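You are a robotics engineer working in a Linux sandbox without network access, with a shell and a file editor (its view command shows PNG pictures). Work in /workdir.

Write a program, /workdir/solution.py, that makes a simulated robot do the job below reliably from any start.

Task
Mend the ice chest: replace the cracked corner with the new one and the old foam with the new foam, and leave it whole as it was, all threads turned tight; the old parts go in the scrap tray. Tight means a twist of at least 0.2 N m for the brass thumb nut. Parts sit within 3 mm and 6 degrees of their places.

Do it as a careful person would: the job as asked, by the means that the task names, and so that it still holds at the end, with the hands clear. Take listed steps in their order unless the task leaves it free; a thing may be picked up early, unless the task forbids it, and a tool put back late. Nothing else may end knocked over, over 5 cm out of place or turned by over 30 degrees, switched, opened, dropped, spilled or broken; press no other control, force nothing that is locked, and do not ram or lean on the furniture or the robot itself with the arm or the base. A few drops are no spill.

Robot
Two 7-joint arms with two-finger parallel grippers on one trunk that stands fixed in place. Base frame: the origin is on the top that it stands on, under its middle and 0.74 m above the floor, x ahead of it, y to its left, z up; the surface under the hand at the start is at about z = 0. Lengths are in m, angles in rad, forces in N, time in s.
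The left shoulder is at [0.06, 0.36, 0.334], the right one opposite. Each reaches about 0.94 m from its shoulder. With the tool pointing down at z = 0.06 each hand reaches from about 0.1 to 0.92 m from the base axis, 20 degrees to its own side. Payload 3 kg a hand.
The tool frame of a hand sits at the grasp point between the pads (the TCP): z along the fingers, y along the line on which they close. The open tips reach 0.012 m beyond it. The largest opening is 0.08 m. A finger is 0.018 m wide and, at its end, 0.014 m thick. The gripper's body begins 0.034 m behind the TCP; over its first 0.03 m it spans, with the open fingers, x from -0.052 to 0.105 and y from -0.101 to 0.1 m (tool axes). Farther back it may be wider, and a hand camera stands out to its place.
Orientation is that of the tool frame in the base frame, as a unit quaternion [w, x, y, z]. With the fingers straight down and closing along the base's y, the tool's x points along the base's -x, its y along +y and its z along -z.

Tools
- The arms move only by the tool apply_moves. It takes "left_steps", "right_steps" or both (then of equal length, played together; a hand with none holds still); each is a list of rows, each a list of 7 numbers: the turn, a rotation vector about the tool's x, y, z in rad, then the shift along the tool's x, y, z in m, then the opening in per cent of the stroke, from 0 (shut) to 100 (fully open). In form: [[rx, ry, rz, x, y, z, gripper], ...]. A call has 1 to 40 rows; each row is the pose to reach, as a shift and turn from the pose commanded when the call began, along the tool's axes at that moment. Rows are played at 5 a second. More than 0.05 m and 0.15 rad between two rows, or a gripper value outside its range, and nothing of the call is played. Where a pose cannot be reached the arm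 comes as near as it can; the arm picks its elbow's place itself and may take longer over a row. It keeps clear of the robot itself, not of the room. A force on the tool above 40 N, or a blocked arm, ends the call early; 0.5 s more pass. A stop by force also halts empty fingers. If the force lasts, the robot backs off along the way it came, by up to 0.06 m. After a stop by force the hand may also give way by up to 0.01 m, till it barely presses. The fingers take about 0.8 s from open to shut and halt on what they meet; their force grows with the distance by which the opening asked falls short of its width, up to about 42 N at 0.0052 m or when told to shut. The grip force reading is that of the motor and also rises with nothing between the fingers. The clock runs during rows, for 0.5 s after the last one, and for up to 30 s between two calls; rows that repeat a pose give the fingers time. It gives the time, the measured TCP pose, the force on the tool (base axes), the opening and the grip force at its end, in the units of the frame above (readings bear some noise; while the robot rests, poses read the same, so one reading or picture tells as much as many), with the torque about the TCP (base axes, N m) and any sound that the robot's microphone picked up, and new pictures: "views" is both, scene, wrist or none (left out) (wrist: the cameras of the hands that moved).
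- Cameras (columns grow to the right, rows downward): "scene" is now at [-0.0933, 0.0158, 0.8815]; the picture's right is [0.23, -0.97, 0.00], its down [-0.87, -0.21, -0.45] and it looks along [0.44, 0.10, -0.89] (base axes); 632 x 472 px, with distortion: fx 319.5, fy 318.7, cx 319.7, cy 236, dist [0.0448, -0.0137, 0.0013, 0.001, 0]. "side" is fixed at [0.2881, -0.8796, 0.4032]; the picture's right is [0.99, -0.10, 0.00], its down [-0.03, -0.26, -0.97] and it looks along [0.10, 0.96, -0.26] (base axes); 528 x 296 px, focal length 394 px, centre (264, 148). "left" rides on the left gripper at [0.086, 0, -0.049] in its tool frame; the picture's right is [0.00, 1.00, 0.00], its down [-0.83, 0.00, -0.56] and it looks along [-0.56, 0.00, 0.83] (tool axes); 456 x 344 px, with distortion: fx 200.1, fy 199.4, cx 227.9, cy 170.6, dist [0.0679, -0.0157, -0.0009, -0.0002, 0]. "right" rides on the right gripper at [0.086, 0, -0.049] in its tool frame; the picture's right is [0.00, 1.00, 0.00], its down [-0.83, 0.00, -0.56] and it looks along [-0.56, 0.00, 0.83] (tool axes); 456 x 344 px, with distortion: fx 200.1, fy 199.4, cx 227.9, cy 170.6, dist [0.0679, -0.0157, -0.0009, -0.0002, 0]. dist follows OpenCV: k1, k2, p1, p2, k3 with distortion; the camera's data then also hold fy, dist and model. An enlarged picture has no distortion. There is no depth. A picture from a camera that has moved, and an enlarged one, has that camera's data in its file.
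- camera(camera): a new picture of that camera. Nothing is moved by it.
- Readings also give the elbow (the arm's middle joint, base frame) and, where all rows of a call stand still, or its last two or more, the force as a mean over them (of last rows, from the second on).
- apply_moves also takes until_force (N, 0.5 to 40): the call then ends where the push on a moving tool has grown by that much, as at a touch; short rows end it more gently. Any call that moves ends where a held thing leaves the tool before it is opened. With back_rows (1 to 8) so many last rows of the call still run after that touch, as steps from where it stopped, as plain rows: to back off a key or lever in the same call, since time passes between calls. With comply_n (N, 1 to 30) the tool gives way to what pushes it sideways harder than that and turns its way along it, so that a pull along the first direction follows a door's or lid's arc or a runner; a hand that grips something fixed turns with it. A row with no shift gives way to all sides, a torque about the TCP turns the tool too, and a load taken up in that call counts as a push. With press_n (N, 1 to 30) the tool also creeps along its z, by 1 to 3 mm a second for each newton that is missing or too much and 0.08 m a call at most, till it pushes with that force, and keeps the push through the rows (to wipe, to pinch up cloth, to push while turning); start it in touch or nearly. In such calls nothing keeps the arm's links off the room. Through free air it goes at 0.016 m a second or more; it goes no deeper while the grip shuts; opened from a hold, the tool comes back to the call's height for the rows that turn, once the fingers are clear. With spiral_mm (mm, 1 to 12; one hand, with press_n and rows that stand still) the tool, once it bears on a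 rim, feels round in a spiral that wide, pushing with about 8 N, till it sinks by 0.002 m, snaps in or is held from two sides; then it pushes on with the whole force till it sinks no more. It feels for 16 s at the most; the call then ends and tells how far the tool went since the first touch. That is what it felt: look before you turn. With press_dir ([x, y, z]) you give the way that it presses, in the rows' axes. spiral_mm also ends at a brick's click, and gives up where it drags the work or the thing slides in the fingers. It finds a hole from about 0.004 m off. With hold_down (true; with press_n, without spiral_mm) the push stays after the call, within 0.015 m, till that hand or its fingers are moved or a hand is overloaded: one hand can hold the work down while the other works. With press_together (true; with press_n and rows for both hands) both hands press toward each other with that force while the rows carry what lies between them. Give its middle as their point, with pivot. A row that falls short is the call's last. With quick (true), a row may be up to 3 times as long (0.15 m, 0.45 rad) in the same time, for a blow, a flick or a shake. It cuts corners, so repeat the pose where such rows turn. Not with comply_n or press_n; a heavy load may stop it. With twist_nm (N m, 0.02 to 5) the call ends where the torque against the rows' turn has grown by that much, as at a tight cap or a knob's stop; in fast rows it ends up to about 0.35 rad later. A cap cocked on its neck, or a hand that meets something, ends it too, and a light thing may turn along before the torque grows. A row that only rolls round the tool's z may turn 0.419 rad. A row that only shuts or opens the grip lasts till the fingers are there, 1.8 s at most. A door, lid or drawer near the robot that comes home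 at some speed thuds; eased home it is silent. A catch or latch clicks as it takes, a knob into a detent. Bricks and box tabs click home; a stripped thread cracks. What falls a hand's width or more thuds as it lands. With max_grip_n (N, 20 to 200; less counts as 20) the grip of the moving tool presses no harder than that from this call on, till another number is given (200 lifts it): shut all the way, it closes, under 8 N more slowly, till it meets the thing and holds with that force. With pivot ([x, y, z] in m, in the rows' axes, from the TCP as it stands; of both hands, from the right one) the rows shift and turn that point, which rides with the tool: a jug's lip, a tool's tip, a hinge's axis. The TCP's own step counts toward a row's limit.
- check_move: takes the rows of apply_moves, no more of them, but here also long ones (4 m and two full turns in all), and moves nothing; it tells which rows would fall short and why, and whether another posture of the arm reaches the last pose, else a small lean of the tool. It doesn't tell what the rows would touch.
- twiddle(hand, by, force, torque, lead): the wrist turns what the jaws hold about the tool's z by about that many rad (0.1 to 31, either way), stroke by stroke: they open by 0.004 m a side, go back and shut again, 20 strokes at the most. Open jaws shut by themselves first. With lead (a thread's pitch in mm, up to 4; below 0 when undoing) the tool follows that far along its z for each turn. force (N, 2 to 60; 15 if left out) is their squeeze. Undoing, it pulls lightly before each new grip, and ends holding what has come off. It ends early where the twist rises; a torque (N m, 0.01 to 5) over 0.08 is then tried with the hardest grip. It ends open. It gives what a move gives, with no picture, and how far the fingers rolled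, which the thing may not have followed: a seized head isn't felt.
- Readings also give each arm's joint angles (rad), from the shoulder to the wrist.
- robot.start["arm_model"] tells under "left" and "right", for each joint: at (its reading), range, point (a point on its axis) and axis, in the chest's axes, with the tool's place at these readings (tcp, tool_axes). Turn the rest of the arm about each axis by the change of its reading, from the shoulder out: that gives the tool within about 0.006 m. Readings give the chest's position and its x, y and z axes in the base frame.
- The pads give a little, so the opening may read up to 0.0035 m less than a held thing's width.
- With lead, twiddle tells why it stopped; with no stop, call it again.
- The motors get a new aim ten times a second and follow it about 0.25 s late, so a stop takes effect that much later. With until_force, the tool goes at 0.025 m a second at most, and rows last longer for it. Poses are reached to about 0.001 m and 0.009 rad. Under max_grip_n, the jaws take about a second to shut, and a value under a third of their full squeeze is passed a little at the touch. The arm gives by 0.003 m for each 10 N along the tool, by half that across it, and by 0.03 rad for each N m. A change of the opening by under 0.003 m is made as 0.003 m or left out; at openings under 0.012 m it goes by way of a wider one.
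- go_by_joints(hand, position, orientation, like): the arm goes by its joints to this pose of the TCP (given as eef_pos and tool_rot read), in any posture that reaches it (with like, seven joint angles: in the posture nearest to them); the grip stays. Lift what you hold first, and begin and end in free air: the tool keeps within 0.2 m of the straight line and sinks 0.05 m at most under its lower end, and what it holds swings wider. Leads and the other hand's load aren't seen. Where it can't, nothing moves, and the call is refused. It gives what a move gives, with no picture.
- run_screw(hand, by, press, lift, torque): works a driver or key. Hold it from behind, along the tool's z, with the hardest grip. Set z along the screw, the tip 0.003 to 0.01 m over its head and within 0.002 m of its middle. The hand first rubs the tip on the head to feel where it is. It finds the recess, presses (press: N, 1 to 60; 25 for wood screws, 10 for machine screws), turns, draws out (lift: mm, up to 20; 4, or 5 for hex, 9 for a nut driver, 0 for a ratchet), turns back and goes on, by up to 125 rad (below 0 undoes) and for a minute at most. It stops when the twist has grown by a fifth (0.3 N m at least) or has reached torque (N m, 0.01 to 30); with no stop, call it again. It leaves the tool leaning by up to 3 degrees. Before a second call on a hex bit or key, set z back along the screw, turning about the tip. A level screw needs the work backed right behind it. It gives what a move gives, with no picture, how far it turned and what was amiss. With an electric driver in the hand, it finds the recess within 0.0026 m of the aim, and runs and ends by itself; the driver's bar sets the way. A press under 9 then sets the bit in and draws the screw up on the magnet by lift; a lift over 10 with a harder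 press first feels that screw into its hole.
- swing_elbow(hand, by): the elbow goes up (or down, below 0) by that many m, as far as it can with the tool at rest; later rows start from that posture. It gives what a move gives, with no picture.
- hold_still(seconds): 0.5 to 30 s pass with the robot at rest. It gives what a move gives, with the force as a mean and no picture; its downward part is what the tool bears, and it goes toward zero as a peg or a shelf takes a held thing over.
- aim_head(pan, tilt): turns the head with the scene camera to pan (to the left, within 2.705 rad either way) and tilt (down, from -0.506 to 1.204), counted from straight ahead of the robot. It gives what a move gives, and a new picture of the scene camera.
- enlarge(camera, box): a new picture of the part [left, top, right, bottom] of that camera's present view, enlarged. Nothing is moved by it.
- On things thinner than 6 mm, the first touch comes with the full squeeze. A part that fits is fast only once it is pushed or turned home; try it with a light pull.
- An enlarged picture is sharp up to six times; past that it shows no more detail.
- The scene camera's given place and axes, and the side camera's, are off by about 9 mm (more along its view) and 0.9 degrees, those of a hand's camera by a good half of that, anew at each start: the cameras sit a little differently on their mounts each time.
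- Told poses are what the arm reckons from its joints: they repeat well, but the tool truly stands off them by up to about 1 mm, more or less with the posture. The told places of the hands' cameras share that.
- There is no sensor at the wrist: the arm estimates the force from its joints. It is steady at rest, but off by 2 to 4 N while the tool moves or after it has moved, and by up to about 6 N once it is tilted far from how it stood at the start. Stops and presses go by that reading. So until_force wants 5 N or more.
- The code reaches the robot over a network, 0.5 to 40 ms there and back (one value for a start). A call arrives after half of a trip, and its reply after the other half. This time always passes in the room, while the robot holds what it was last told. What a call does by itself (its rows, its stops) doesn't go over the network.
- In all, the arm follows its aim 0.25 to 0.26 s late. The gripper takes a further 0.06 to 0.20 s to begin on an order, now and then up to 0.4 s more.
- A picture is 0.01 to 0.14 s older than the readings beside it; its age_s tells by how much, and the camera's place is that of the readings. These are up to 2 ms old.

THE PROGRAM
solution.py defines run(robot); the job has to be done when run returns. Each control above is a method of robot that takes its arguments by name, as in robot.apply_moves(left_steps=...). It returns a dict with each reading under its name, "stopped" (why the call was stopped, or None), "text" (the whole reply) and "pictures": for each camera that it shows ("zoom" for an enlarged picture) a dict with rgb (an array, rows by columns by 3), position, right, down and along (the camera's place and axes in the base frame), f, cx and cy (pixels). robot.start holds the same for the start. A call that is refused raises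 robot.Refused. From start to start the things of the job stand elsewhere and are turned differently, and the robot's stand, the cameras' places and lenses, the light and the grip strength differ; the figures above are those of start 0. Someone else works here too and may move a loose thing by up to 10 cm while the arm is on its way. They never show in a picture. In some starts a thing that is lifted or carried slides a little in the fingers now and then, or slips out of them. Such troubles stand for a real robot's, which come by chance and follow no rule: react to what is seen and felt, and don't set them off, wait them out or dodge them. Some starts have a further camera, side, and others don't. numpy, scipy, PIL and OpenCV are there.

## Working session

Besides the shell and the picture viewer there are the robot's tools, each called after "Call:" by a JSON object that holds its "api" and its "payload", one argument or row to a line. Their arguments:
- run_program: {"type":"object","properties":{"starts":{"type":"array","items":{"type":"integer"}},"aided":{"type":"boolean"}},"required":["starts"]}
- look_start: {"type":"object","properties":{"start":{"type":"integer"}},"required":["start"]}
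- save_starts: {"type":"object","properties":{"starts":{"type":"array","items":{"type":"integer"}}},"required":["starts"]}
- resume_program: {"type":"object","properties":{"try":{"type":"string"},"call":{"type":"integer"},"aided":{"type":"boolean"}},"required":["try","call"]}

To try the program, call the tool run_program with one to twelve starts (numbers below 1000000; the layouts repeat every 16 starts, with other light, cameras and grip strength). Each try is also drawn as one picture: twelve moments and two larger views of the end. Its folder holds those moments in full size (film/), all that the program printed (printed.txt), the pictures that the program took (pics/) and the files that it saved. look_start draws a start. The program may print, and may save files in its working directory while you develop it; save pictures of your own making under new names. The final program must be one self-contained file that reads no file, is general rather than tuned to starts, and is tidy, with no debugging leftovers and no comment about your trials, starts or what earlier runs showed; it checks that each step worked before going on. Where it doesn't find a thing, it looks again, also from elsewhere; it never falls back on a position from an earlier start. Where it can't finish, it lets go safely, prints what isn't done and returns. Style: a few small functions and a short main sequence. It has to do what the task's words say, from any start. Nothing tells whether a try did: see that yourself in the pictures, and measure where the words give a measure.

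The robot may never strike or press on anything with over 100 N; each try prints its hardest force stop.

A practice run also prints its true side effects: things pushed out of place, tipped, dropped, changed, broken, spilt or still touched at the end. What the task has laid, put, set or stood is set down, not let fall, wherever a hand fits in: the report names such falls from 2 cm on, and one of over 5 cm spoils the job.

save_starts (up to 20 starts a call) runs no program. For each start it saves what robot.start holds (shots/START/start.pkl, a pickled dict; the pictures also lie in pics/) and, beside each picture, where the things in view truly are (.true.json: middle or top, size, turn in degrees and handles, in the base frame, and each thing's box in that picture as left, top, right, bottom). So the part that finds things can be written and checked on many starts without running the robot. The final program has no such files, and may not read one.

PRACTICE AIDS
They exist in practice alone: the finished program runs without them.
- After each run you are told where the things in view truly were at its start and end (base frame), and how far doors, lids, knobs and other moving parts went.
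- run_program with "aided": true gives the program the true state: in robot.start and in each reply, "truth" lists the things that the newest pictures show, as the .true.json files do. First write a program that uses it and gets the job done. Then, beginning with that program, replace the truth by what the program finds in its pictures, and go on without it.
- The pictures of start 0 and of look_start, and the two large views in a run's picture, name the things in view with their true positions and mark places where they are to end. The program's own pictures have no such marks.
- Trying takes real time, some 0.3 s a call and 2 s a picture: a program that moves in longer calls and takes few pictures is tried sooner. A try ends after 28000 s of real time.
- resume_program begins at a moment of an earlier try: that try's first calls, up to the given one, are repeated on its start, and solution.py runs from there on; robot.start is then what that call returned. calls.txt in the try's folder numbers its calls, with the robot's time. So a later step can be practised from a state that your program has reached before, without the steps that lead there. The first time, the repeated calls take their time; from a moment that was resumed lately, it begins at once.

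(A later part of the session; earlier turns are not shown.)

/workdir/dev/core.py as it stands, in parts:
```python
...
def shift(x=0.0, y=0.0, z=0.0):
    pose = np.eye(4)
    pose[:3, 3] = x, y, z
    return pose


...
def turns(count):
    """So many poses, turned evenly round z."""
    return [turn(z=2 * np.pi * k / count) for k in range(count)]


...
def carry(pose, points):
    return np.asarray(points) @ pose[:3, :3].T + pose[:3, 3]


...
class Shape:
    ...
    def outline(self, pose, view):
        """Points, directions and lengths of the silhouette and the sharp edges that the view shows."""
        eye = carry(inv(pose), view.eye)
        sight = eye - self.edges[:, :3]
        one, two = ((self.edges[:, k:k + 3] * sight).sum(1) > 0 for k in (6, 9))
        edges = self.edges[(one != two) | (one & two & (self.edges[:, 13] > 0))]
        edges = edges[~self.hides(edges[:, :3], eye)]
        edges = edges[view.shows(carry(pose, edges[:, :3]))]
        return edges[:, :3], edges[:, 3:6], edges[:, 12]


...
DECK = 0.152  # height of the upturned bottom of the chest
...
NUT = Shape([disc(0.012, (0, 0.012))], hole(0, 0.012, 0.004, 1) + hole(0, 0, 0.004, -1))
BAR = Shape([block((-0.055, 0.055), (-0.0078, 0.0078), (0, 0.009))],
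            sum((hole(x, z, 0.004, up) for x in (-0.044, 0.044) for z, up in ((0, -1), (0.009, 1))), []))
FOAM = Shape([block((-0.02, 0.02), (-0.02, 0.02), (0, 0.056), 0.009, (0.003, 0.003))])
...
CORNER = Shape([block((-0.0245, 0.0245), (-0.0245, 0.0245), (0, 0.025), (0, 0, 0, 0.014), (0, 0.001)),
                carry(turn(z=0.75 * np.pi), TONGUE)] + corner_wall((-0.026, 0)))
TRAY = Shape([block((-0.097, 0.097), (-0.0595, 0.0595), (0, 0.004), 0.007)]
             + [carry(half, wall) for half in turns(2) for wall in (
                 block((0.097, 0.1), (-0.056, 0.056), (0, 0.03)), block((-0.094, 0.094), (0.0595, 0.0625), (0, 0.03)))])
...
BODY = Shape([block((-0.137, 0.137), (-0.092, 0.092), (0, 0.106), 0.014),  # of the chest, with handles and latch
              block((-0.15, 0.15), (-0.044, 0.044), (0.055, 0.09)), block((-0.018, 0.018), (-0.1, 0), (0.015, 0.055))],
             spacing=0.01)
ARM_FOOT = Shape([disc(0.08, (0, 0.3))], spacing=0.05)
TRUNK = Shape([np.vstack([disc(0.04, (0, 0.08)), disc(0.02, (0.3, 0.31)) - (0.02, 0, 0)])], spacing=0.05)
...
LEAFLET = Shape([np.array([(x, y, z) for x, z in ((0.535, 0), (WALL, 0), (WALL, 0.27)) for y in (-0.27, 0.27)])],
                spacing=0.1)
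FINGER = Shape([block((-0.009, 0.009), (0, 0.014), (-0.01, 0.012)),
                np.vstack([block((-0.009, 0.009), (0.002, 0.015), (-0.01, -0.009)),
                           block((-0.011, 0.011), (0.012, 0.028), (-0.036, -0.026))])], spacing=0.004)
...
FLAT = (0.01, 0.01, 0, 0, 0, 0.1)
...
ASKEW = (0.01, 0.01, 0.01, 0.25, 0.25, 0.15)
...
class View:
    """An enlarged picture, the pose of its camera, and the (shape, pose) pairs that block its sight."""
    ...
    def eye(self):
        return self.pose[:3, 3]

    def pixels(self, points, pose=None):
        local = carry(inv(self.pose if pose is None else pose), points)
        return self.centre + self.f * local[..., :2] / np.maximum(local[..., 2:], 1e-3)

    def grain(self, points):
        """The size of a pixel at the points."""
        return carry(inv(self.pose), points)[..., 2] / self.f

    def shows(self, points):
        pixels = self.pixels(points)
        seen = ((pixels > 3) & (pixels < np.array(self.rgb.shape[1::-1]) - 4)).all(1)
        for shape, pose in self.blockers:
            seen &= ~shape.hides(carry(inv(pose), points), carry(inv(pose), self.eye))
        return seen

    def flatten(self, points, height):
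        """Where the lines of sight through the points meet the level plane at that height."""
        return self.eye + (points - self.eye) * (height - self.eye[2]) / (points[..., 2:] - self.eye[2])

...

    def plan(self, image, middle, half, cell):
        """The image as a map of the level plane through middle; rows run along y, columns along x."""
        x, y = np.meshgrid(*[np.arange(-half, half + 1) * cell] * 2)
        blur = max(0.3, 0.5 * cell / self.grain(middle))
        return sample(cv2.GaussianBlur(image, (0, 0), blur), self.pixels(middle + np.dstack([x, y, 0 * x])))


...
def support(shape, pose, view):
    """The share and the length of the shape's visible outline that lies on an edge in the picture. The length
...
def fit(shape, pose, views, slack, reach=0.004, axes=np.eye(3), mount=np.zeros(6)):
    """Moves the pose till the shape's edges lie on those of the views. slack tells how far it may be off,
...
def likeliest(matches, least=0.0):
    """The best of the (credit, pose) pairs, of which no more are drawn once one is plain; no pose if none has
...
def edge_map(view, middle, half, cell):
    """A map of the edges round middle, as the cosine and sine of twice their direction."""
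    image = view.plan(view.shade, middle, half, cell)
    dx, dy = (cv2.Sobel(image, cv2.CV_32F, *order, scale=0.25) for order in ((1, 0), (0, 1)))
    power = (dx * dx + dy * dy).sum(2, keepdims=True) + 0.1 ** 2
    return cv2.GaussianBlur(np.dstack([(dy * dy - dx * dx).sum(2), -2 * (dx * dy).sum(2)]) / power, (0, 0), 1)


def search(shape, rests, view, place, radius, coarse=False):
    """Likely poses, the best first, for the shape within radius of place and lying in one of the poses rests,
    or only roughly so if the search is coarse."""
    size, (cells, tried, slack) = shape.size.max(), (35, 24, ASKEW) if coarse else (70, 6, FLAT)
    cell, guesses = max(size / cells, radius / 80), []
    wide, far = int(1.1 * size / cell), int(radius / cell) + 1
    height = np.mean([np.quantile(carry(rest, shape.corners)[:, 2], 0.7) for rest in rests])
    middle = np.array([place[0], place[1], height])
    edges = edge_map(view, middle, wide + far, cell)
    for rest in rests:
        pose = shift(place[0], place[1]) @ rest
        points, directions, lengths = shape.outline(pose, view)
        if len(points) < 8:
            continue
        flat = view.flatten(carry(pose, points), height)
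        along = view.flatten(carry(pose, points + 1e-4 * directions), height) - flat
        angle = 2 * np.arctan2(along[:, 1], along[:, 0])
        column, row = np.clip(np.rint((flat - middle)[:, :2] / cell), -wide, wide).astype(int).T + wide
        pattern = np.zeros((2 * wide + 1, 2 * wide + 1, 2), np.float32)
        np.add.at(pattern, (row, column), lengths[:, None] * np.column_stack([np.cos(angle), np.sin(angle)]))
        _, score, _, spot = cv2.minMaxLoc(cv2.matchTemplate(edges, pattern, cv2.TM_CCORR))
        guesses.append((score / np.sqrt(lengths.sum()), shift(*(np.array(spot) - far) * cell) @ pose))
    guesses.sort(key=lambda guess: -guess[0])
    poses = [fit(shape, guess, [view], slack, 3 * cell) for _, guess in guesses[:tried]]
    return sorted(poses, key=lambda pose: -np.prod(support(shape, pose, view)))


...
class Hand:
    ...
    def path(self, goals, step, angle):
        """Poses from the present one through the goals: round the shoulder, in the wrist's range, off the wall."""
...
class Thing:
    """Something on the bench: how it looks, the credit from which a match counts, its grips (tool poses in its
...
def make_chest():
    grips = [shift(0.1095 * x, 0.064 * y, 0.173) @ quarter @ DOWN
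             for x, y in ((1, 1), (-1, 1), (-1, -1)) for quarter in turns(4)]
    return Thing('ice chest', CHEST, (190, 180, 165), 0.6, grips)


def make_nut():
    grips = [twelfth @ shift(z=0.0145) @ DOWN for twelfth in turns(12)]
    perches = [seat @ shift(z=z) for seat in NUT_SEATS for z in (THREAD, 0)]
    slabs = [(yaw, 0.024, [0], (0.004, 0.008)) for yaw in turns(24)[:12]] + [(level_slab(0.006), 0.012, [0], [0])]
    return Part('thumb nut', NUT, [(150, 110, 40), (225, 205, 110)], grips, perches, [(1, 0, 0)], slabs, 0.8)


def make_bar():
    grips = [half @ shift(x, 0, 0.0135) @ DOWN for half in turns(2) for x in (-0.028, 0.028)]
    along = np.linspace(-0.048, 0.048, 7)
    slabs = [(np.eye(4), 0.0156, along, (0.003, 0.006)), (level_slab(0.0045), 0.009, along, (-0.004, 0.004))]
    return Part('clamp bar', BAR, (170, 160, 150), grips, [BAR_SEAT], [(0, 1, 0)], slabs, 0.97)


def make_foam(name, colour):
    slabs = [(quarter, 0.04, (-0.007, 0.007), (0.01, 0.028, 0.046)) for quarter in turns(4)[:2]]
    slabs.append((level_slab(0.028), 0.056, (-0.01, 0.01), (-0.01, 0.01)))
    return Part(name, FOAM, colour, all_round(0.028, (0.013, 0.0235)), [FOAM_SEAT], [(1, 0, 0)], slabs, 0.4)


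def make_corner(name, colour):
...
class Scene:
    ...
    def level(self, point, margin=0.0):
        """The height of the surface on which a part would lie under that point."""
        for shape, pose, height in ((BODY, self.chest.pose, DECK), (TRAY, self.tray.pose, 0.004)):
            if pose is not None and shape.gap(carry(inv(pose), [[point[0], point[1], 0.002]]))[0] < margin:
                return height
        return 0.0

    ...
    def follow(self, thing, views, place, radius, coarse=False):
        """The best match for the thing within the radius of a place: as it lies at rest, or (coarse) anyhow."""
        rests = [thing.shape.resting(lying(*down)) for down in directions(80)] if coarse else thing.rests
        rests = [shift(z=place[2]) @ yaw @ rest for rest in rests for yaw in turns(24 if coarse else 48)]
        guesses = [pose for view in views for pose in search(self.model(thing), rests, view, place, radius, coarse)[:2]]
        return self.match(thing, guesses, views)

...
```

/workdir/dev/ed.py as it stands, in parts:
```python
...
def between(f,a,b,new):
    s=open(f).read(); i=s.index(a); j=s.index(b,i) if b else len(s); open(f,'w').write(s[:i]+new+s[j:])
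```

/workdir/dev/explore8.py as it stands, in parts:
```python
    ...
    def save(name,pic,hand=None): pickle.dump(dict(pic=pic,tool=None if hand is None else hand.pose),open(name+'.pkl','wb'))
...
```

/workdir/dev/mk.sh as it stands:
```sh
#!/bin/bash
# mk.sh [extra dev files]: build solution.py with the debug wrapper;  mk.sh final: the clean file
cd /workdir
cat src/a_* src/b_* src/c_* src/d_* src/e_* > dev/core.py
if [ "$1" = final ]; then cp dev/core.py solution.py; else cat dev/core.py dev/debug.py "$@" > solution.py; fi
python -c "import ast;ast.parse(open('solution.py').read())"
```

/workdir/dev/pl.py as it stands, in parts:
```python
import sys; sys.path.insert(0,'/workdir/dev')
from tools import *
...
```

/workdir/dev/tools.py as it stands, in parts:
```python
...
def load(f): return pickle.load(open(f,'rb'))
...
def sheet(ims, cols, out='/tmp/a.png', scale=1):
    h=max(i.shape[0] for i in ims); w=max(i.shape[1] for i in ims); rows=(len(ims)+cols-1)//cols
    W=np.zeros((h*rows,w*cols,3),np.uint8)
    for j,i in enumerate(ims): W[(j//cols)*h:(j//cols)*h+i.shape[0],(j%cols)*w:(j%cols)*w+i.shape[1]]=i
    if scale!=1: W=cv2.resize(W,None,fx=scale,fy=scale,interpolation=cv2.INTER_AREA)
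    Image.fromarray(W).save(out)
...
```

```bash
cd /workdir; cat > dev/sb_run.py <<'EOF'
# sb_run.py CORE.py OUT.pkl [name filter] : runs the search on the benchmark views
import os; os.environ['OMP_NUM_THREADS']='1'; os.environ['OPENBLAS_NUM_THREADS']='1'
import sys, pickle, time, importlib.util, multiprocessing, collections
import numpy as np, cv2
cv2.setNumThreads(1)
spec=importlib.util.spec_from_file_location('core',sys.argv[1]); core=importlib.util.module_from_spec(spec); spec.loader.exec_module(core)
globals().update({k:v for k,v in vars(core).items() if not k.startswith('__')})
def getview(f):
    d=pickle.load(open(f,'rb')); v=View.__new__(View); v.rgb,v.f,v.centre,v.pose,v.told=d['rgb'],d['f'],d['centre'],d['pose'],d['told']
    v.blockers=[(getattr(core,n),p) for n,p in d['blockers'] if n]
    v.shade=np.log(cv2.GaussianBlur(v.rgb.astype(np.float32),(0,0),0.8)+25); return v,d
PARTS={'thumb nut':make_nut(),'clamp bar':make_bar(),'cracked corner':make_corner('cracked corner',(165,145,100)),'new corner':make_corner('new corner',(205,195,180)),
       'old foam':make_foam('old foam',(110,80,45)),'new foam':make_foam('new foam',(220,190,105))}
class Light(Scene):
    def __init__(s,v):
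        s.known=[(sh,p) for sh,p in v.blockers if sh is not FINGER]; s.chest=make_chest(); s.tray=Thing('t',TRAY,0,0)
        for sh,p in s.known:
            if sh is BODY: s.chest.pose=p
            if sh is TRAY: s.tray.pose=p
        s.body=[(TRUNK,np.eye(4))]+[(ARM_FOOT,shift(0.06,y)) for y in (-0.36,0.36)]
        s.backdrop=[(LEAFLET,shift(y=s.tray.pose[1,3]))] if s.tray.pose is not None else []
    def others(s,t): return s.known
def one(job):
    kind,k,rec=job; rng=np.random.default_rng(k); v,d=getview(f'/workdir/runs/{rec["id"]}.pkl'); s=Light(v); part=PARTS[rec['name']]; t=time.process_time()
    wide=rec['span']>0.25; radius=0.11 if wide else 0.015+part.shape.size.max()/4
    if kind=='pos': place=rec['mid']+rng.uniform(-1,1,3)*(0.07 if wide else 0.008); place[2]=DECK if rec['mid'][2]>0.13 else s.level(rec['mid'])*(s.level(rec['mid'])<0.1)
    else:
        ray=carry(v.pose,[*((np.array(v.rgb.shape[1::-1])/2-v.centre)/v.f),1]); place=v.flatten(ray,DECK+0.01)
        if s.level(place)<0.1: place=v.flatten(ray,0.01)
        place[2]-=0.01
    def tries():
        yield s.follow(part,[v],place,radius)
        if not wide: yield s.follow(part,[v],place,radius,True)
    c,pose=likeliest(tries(),0.0); miss=9
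    if pose is not None: mid=carry(pose,part.shape.middle); miss=np.linalg.norm(v.flatten(mid,rec['mid'][2])-rec['mid'])
    return dict(rec,kind=kind,credit=c,pose=pose,miss=miss,wide=wide,cpu=time.process_time()-t,place=place)
if __name__=='__main__':
    pos,neg=pickle.load(open('/tmp/w/sb.pkl','rb')); jobs=[('pos',k,r) for k,r in enumerate(pos)]+[('neg',k,r) for k,r in enumerate(neg)]
    if len(sys.argv)>3: jobs=[j for j in jobs if eval(sys.argv[3],dict(j[2],kind=j[0],k=j[1]))]
    with multiprocessing.Pool(2) as p: R=p.map(one,jobs,chunksize=2)
    pickle.dump(R,open(sys.argv[2],'wb'))
EOF
cat > dev/sb_cmp.py <<'EOF'
import sys,pickle,collections,numpy as np
for f in sys.argv[1:]:
    R=pickle.load(open(f,'rb')); print(f)
    for name in sorted({r['name'] for r in R}):
        out=[]
        for kind in ('pos','neg'):
            for wide in (True,False):
                S=[r for r in R if r['name']==name and r['kind']==kind and r['wide']==wide]; lim=0.028 if 'corner' in name else 0.015
                ok=sum(r['credit']>0.66 and r['miss']<lim for r in S); bad=sum(r['credit']>0.66 and r['miss']>=lim for r in S)
                out.append(f'{kind}{"W" if wide else "N"} {ok:3d}/{len(S):3d} false {bad:2d} cpu {np.mean([r["cpu"] for r in S] or [0]):4.1f}')
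        print(f'  {name:15s}',' | '.join(out))
EOF
dev/mk.sh; cp dev/core.py /tmp/w/core_a.py; python - <<'EOF'
import pickle,collections,numpy as np
pos,neg=pickle.load(open('/tmp/w/sb.pkl','rb'))
for R in (pos,neg): print(collections.Counter((r['name'],r['span']>0.25) for r in R))
EOF
time python dev/sb_run.py /tmp/w/core_a.py /tmp/w/ra_small.pkl "k%20==0"; python dev/sb_cmp.py /tmp/w/ra_small.pkl
```

```text
Counter({('thumb nut', False): 131, ('cracked corner', True): 84, ('clamp bar', True): 82, ('new corner', True): 63, ('thumb nut', True): 58, ('clamp bar', False): 30, ('new foam', True): 28, ('old foam', True): 27, ('new foam', False): 26, ('old foam', False): 24, ('cracked corner', False): 8, ('new corner', False): 7})
Counter({('thumb nut', False): 84, ('cracked corner', False): 37, ('new corner', False): 30, ('old foam', False): 26, ('new foam', False): 24, ('clamp bar', False): 21, ('cracked corner', True): 12, ('old foam', True): 7, ('new corner', True): 7, ('clamp bar', True): 3, ('new foam', True): 1})
/tmp/w/ra_small.pkl
  clamp bar       posW   3/  4 false  0 cpu  1.4 | posN   1/  1 false  0 cpu  1.2 | negW   0/  0 false  0 cpu  0.0 | negN   0/  3 false  0 cpu 13.4
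  cracked corner  posW   0/  2 false  0 cpu  4.2 | posN   2/  2 false  0 cpu 11.1 | negW   0/  0 false  0 cpu  0.0 | negN   0/  2 false  0 cpu 17.0
  new corner      posW   2/  3 false  0 cpu  4.4 | posN   0/  0 false  0 cpu  0.0 | negW   0/  0 false  0 cpu  0.0 | negN   0/  1 false  0 cpu 17.1
  new foam        posW   1/  2 false  0 cpu  1.2 | posN   1/  1 false  0 cpu  1.0 | negW   0/  0 false  0 cpu  0.0 | negN   0/  2 false  0 cpu  8.4
  old foam        posW   0/  1 false  0 cpu  1.1 | posN   3/  3 false  0 cpu  4.5 | negW   0/  1 false  0 cpu  1.0 | negN   0/  1 false  0 cpu 10.9
  thumb nut       posW   3/  4 false  0 cpu  1.0 | posN   6/  6 false  0 cpu  6.1 | negW   0/  0 false  0 cpu  0.0 | negN   0/  3 false  0 cpu 10.3
real	2m17.200s
user	4m21.004s
sys	0m0.276s
```

```bash
cd /workdir; time timeout 570 python dev/sb_run.py /tmp/w/core_a.py /tmp/w/ra_w.pkl "kind=='pos' and span>0.25"; python dev/sb_cmp.py /tmp/w/ra_w.pkl
```

```text
/tmp/w/ra_w.pkl
  clamp bar       posW  52/ 82 false  0 cpu  0.8 | posN   0/  0 false  0 cpu  0.0 | negW   0/  0 false  0 cpu  0.0 | negN   0/  0 false  0 cpu  0.0
  cracked corner  posW  45/ 84 false  0 cpu  2.5 | posN   0/  0 false  0 cpu  0.0 | negW   0/  0 false  0 cpu  0.0 | negN   0/  0 false  0 cpu  0.0
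  new corner      posW  45/ 63 false  0 cpu  2.6 | posN   0/  0 false  0 cpu  0.0 | negW   0/  0 false  0 cpu  0.0 | negN   0/  0 false  0 cpu  0.0
  new foam        posW  18/ 28 false  0 cpu  0.7 | posN   0/  0 false  0 cpu  0.0 | negW   0/  0 false  0 cpu  0.0 | negN   0/  0 false  0 cpu  0.0
  old foam        posW   4/ 27 false  0 cpu  0.7 | posN   0/  0 false  0 cpu  0.0 | negW   0/  0 false  0 cpu  0.0 | negN   0/  0 false  0 cpu  0.0
  thumb nut       posW  43/ 58 false  0 cpu  0.5 | posN   0/  0 false  0 cpu  0.0 | negW   0/  0 false  0 cpu  0.0 | negN   0/  0 false  0 cpu  0.0
real	4m22.487s
user	8m40.087s
sys	0m0.525s
```

```bash
cd /workdir; cat > dev/sb_show.py <<'EOF'
# sb_show.py RESULT.pkl "filter" [n] [cols]: crops round the truth (or the match) with the match drawn
import sys; sys.path.insert(0,'/tmp'); from ov import *
SH={'thumb nut':NUT,'clamp bar':BAR,'old foam':FOAM,'new foam':FOAM,'cracked corner':CORNER,'new corner':CORNER}
R=[r for r in pickle.load(open(sys.argv[1],'rb')) if eval(sys.argv[2],dict(r))]; n=int(sys.argv[3]); ims=[]
print(len(R)); R=R[::max(1,len(R)//n)][:n]
for r in R:
    v,d=getview(f'/workdir/runs/{r["id"]}.pkl'); im=v.rgb.copy(); sh=SH[r['name']]
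    if r['pose'] is not None:
        for u,w in v.pixels(carry(r['pose'],sh.outline(r['pose'],v)[0])): cv2.circle(im,(int(u),int(w)),0,(255,0,0),-1)
    mid=r['mid'] if r['kind']=='pos' else carry(r['pose'],sh.middle)
    c=v.pixels(mid); h=int(0.1/v.grain(mid)); cv2.drawMarker(im,tuple(int(x) for x in c),(0,255,0),0,6)
    im=cv2.resize(cv2.getRectSubPix(im,(2*h,2*h),tuple(map(float,c))),(300,300))
    cv2.putText(im,f'{r["id"][:3]}_{r["id"][9:]} t{r["tilt"]:.0f} c{r["credit"]:.2f}',(3,13),0,0.45,(255,0,255),1); ims.append(im)
sheet(ims,int(sys.argv[4]))
EOF
python dev/sb_show.py /tmp/w/ra_w.pkl "name=='clamp bar' and credit<0.66" 15 5
```

```text
30
```

View /tmp/a.png

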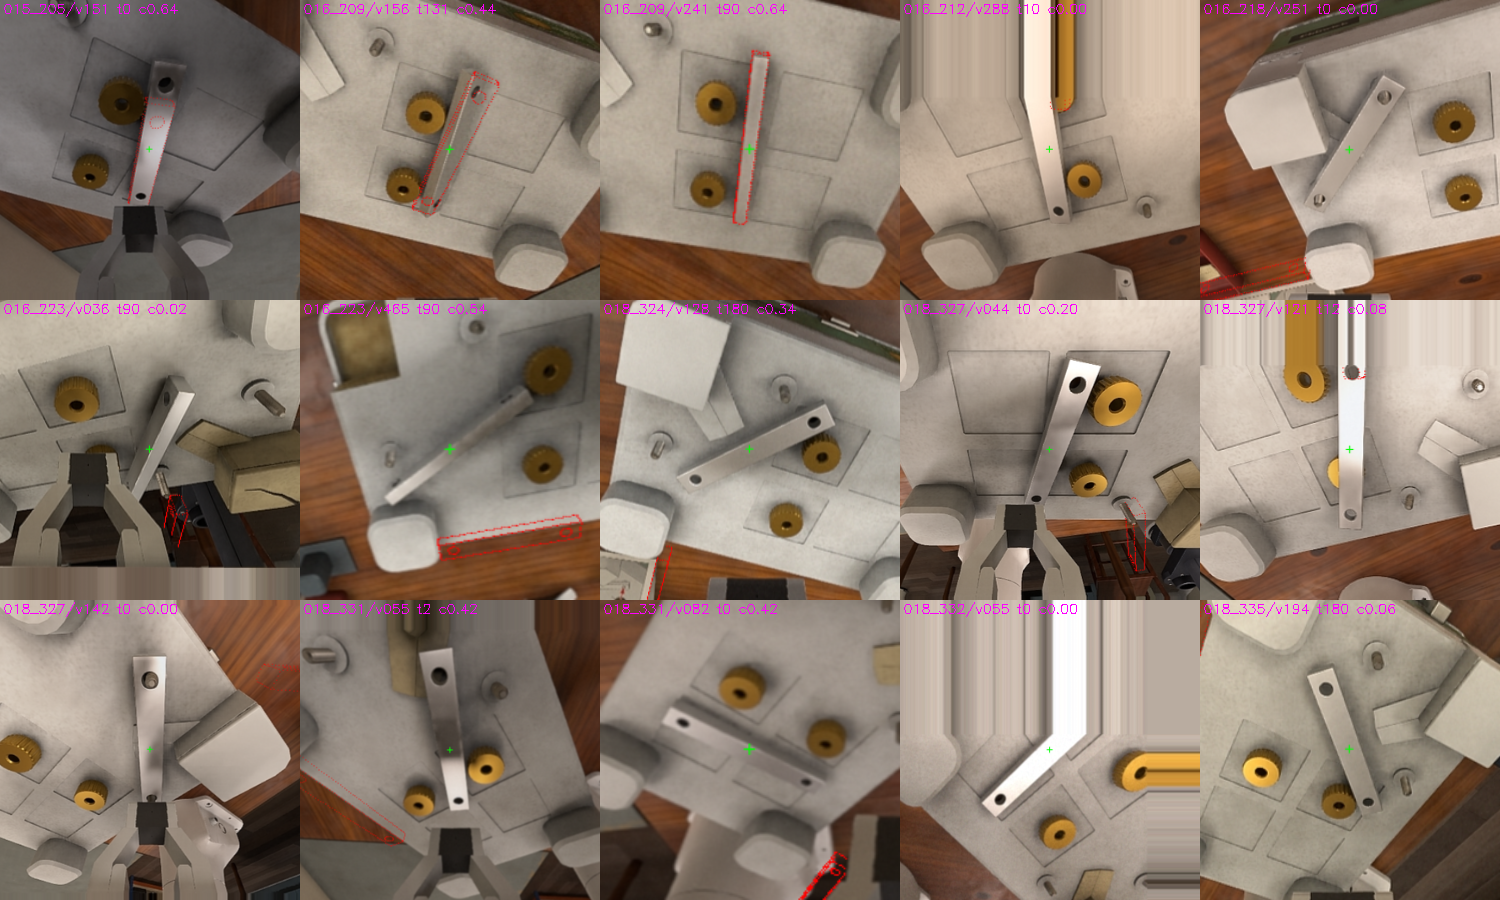

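```bash
cd /workdir; cat > /tmp/w/e40.py <<'EOF'
import sys; sys.path.insert(0,'/workdir/dev'); from ed import *
sub(B,'''        """Points, directions and lengths of the silhouette and the sharp edges that the view shows."""''',
'''        """Points, directions and foreshortened lengths of the silhouette and the sharp edges that the view shows."""''')
sub(B,'''        return edges[:, :3], edges[:, 3:6], edges[:, 12]
''','''        sight = eye - edges[:, :3]
        broadside = np.linalg.norm(np.cross(edges[:, 3:6], sight), axis=1) / np.linalg.norm(sight, axis=1)
        return edges[:, :3], edges[:, 3:6], edges[:, 12] * broadside
''')
sub(C,'''    def plan(self, image, middle, half, cell):''','''    def novel(self):
        """An image that is 0 along the edges of the things that block the sight, and 1 elsewhere."""
        image = np.ones(self.rgb.shape[:2], np.float32)
        for shape, pose in self.blockers:
            points, directions, lengths = shape.outline(pose, self)
            ends = self.pixels(carry(pose, points[:, None] + directions[:, None] * lengths[:, None, None] * [[-0.7], [0.7]]))
            for line, grain in zip(ends.astype(int).tolist(), self.grain(carry(pose, points))):
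                cv2.line(image, *line, 0, int(0.004 / grain) + 2)
        return image

    def plan(self, image, middle, half, cell):''')
sub(C,'''    return cv2.GaussianBlur(np.dstack([(dy * dy - dx * dx).sum(2), -2 * (dx * dy).sum(2)]) / power, (0, 0), 1)
''','''    weight = view.plan(view.novel(), middle, half, cell)[..., None] / power
    return cv2.GaussianBlur(np.dstack([(dy * dy - dx * dx).sum(2), -2 * (dx * dy).sum(2)]) * weight, (0, 0), 1)
''')
EOF
python /tmp/w/e40.py; dev/mk.sh; cp dev/core.py /tmp/w/core_b.py; time python dev/sb_run.py /tmp/w/core_b.py /tmp/w/rb_w.pkl "kind=='pos' and span>0.25 and 'corner' not in name"; python dev/sb_cmp.py /tmp/w/rb_w.pkl
```

```text
/tmp/w/rb_w.pkl
  clamp bar       posW  52/ 82 false  0 cpu  0.9 | posN   0/  0 false  0 cpu  0.0 | negW   0/  0 false  0 cpu  0.0 | negN   0/  0 false  0 cpu  0.0
  new foam        posW  18/ 28 false  0 cpu  0.7 | posN   0/  0 false  0 cpu  0.0 | negW   0/  0 false  0 cpu  0.0 | negN   0/  0 false  0 cpu  0.0
  old foam        posW   4/ 27 false  0 cpu  0.7 | posN   0/  0 false  0 cpu  0.0 | negW   0/  0 false  0 cpu  0.0 | negN   0/  0 false  0 cpu  0.0
  thumb nut       posW  43/ 58 false  0 cpu  0.6 | posN   0/  0 false  0 cpu  0.0 | negW   0/  0 false  0 cpu  0.0 | negN   0/  0 false  0 cpu  0.0Traceback (most recent call last):
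  File "/tmp/w/e40.py", line 2, in <module>
    sub(B,'''        """Points, directions and lengths of the silhouette and the sharp edges that the view shows."""''',
    ~~~^^^^^^^^^^^^^^^^^^^^^^^^^^^^^^^^^^^^^^^^^^^^^^^^^^^^^^^^^^^^^^^^^^^^^^^^^^^^^^^^^^^^^^^^^^^^^^^^^^^^^^^^^^^^^^^^^
    '''        """Points, directions and foreshortened lengths of the silhouette and the sharp edges that the view shows."""''')
    ^^^^^^^^^^^^^^^^^^^^^^^^^^^^^^^^^^^^^^^^^^^^^^^^^^^^^^^^^^^^^^^^^^^^^^^^^^^^^^^^^^^^^^^^^^^^^^^^^^^^^^^^^^^^^^^^^^^^^^^^^^^^
  File "/workdir/dev/ed.py", line 3, in sub
    s=open(f).read(); assert s.count(a)==1, (f,a,s.count(a)); open(f,'w').write(s.replace(a,b))
                             ^^^^^^^^^^^^^
AssertionError: ('/workdir/src/b_shapes.py', '        """Points, directions and lengths of the silhouette and the sharp edges that the view shows."""', 0)

real	1m12.891s
user	2m23.677s
sys	0m0.289s
```

```bash
cd /workdir; sed -i 's/^sub(B,/sub(A,/' /tmp/w/e40.py; python /tmp/w/e40.py && dev/mk.sh && cp dev/core.py /tmp/w/core_b.py && time python dev/sb_run.py /tmp/w/core_b.py /tmp/w/rb_w.pkl "kind=='pos' and span>0.25 and 'corner' not in name"; python dev/sb_cmp.py /tmp/w/rb_w.pkl; python dev/sb_show.py /tmp/w/rb_w.pkl "name=='old foam' and credit<0.66" 15 5
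```

```text
/tmp/w/rb_w.pkl
  clamp bar       posW  51/ 82 false  0 cpu  1.1 | posN   0/  0 false  0 cpu  0.0 | negW   0/  0 false  0 cpu  0.0 | negN   0/  0 false  0 cpu  0.0
  new foam        posW  18/ 28 false  0 cpu  0.8 | posN   0/  0 false  0 cpu  0.0 | negW   0/  0 false  0 cpu  0.0 | negN   0/  0 false  0 cpu  0.0
  old foam        posW   8/ 27 false  0 cpu  0.8 | posN   0/  0 false  0 cpu  0.0 | negW   0/  0 false  0 cpu  0.0 | negN   0/  0 false  0 cpu  0.0
  thumb nut       posW  46/ 58 false  0 cpu  0.7 | posN   0/  0 false  0 cpu  0.0 | negW   0/  0 false  0 cpu  0.0 | negN   0/  0 false  0 cpu  0.0
19
real	1m28.298s
user	2m53.880s
sys	0m0.514s
```

View /tmp/a.png

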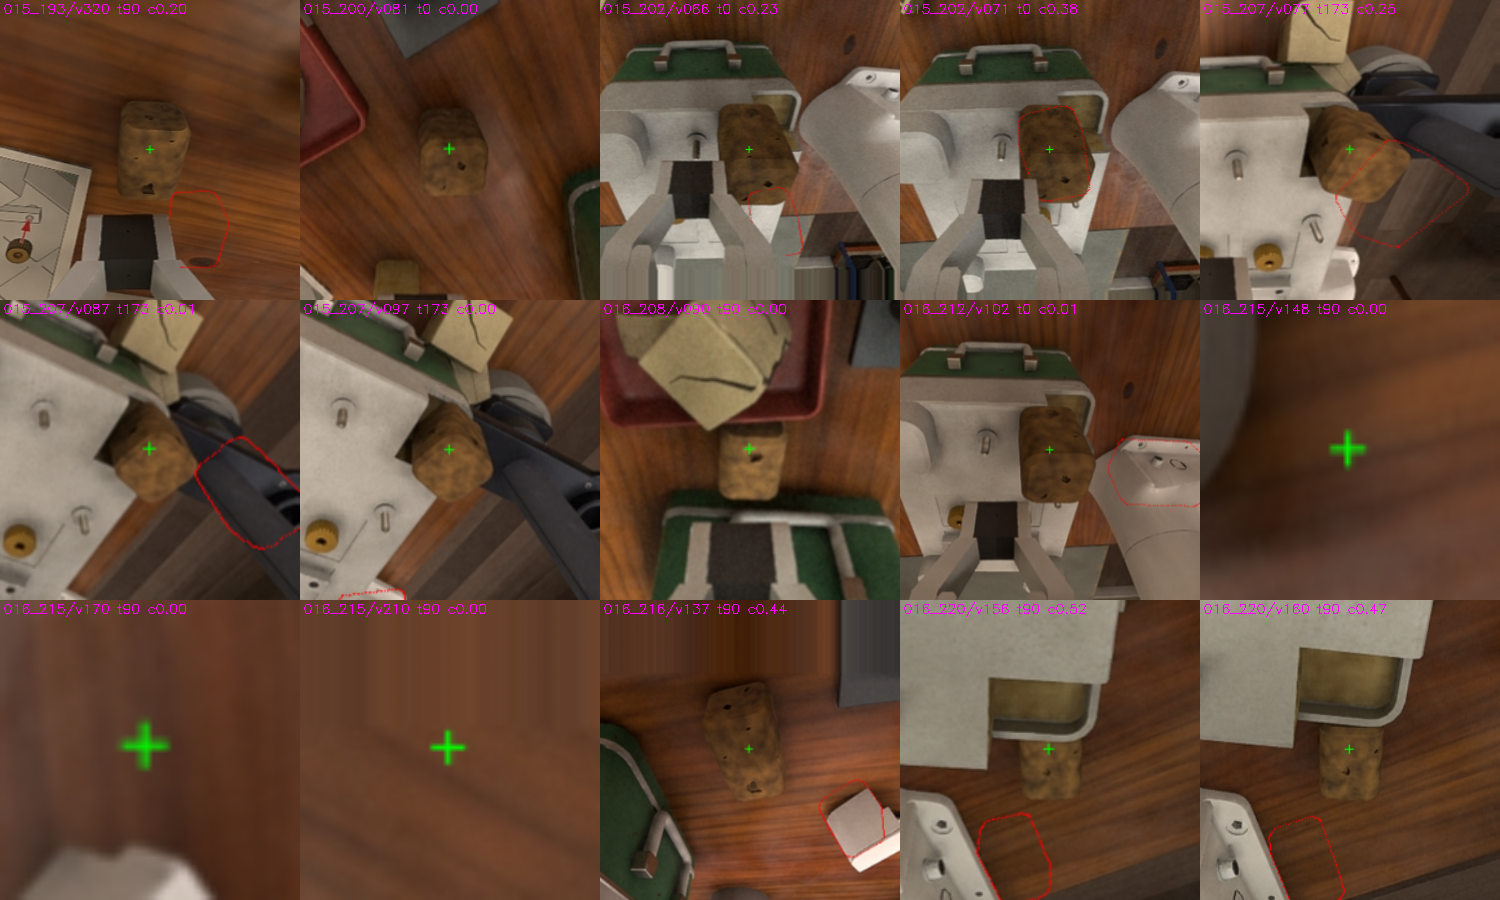

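```bash
cd /workdir; python dev/sb_show.py /tmp/w/rb_w.pkl "name=='clamp bar' and credit<0.66" 30 6; python -c "
from PIL import Image; im=Image.open('/tmp/a.png'); im.resize((1500,1250)).save('/tmp/a.png')"
```

```text
31
```

View /tmp/a.png

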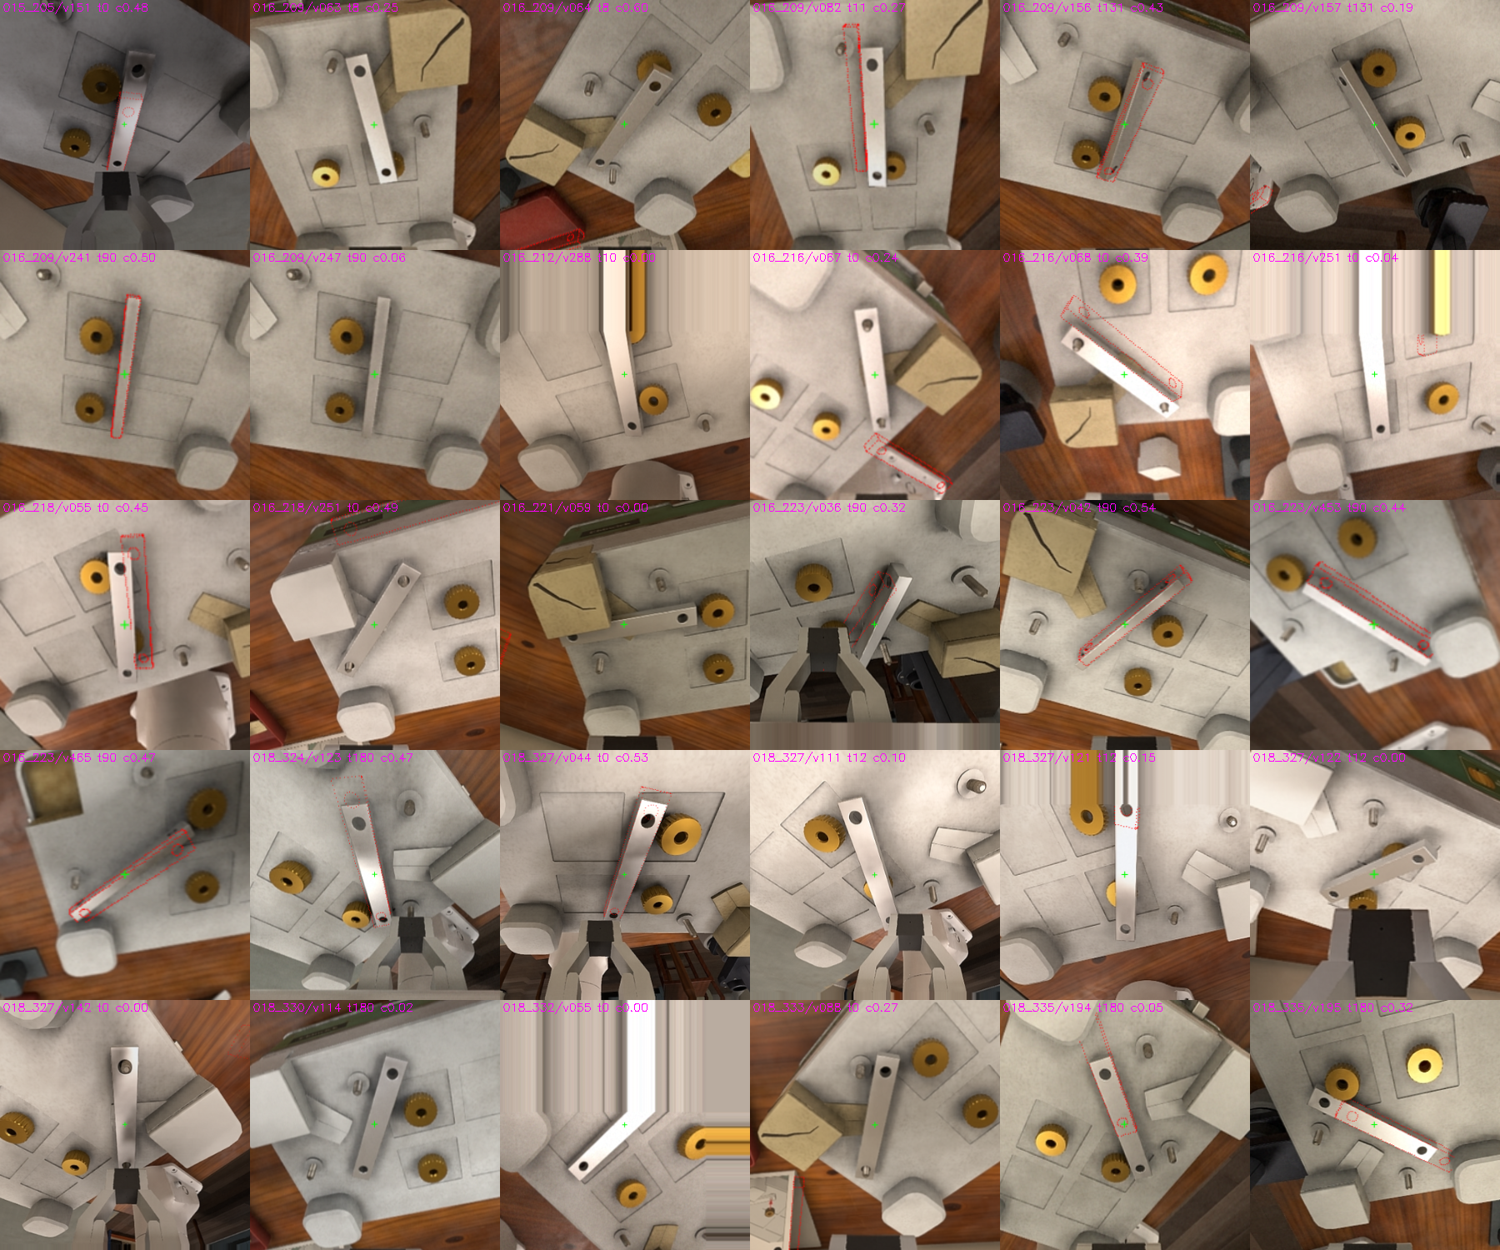

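```bash
cd /workdir; cat > /tmp/w/e41.py <<'EOF'
import sys; sys.path.insert(0,'/workdir/dev'); from ed import *
sub(E,'turns(24 if coarse else 48)','turns(23 if coarse else 47)')
EOF
python /tmp/w/e41.py && dev/mk.sh && cp dev/core.py /tmp/w/core_c.py && python dev/sb_run.py /tmp/w/core_c.py /tmp/w/rc_w.pkl "kind=='pos' and span>0.25 and 'bar' in name"
cat > /tmp/w/e42.py <<'EOF'
import sys; sys.path.insert(0,'/workdir/dev'); from ed import *
between(C,'def search(',None,'''def scan(shape, poses, view, place, radius, cell):
    """Shifts each of the poses, which lie at the place, to where within the radius the shape's outline suits the
    edges best. Gives the (score, pose) pairs, the best first."""
    wide, far, guesses = int(1.1 * shape.size.max() / cell), int(radius / cell) + 1, []
    height = np.mean([np.quantile(carry(pose, shape.corners)[:, 2], 0.7) for pose in poses])
    middle = np.array([place[0], place[1], height])
    edges = edge_map(view, middle, wide + far, cell)
    for pose in poses:
        points, directions, lengths = shape.outline(pose, view)
        if len(points) < 8:
            continue
        flat = view.flatten(carry(pose, points), height)
        along = view.flatten(carry(pose, points + 1e-4 * directions), height) - flat
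        angle = 2 * np.arctan2(along[:, 1], along[:, 0])
        column, row = np.clip(np.rint((flat - middle)[:, :2] / cell), -wide, wide).astype(int).T + wide
        pattern = np.zeros((2 * wide + 1, 2 * wide + 1, 2), np.float32)
        np.add.at(pattern, (row, column), lengths[:, None] * np.column_stack([np.cos(angle), np.sin(angle)]))
        _, score, _, spot = cv2.minMaxLoc(cv2.matchTemplate(edges, pattern, cv2.TM_CCORR))
        guesses.append((score / np.sqrt(lengths.sum()), shift(*(np.array(spot) - far) * cell) @ pose))
    return sorted(guesses, key=lambda guess: -guess[0])


def search(shape, rests, view, place, radius, coarse=False):
    """Likely poses, the best first, for the shape within radius of place and lying in one of the poses rests,
    or only roughly so if the search is coarse."""
    size, (cells, tried, slack) = shape.size.max(), (35, 24, ASKEW) if coarse else (70, 6, FLAT)
    cell = max(size / cells, radius / 80)
    guesses = scan(shape, shift(*place[:2]) @ rests, view, place, radius, cell)
    spots = []
    for _, guess in guesses * (radius > 0.06):
        spot = carry(guess, shape.middle)
        if len(spots) < 4 and all(np.linalg.norm(spot - other) > 0.02 for other in spots):
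            spots.append(spot)
    if spots:
        guesses = [g for spot in spots for g in scan(shape, shift(*spot[:2]) @ rests, view, spot, 0.03, cell)[:3]]
        tried = 12
    poses = [fit(shape, guess, [view], slack, 3 * cell) for _, guess in guesses[:tried]]
    return sorted(poses, key=lambda pose: -np.prod(support(shape, pose, view)))


''')
EOF
python /tmp/w/e42.py && dev/mk.sh && cp dev/core.py /tmp/w/core_d.py && python dev/sb_run.py /tmp/w/core_d.py /tmp/w/rd_w.pkl "kind=='pos' and span>0.25 and 'corner' not in name"; python dev/sb_cmp.py /tmp/w/r[cd]_w.pkl
```

```text
/tmp/w/rc_w.pkl
  clamp bar       posW  55/ 82 false  0 cpu  1.1 | posN   0/  0 false  0 cpu  0.0 | negW   0/  0 false  0 cpu  0.0 | negN   0/  0 false  0 cpu  0.0
/tmp/w/rd_w.pkl
  clamp bar       posW  64/ 82 false  0 cpu  3.3 | posN   0/  0 false  0 cpu  0.0 | negW   0/  0 false  0 cpu  0.0 | negN   0/  0 false  0 cpu  0.0
  new foam        posW  23/ 28 false  0 cpu  2.2 | posN   0/  0 false  0 cpu  0.0 | negW   0/  0 false  0 cpu  0.0 | negN   0/  0 false  0 cpu  0.0
  old foam        posW  15/ 27 false  2 cpu  2.5 | posN   0/  0 false  0 cpu  0.0 | negW   0/  0 false  0 cpu  0.0 | negN   0/  0 false  0 cpu  0.0
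  thumb nut       posW  49/ 58 false  0 cpu  1.8 | posN   0/  0 false  0 cpu  0.0 | negW   0/  0 false  0 cpu  0.0 | negN   0/  0 false  0 cpu  0.0
```

```bash
cd /workdir; python dev/sb_show.py /tmp/w/rd_w.pkl "(name=='clamp bar' and credit<0.66) or (credit>0.66 and miss>0.015)" 20 5
```

```text
20
```

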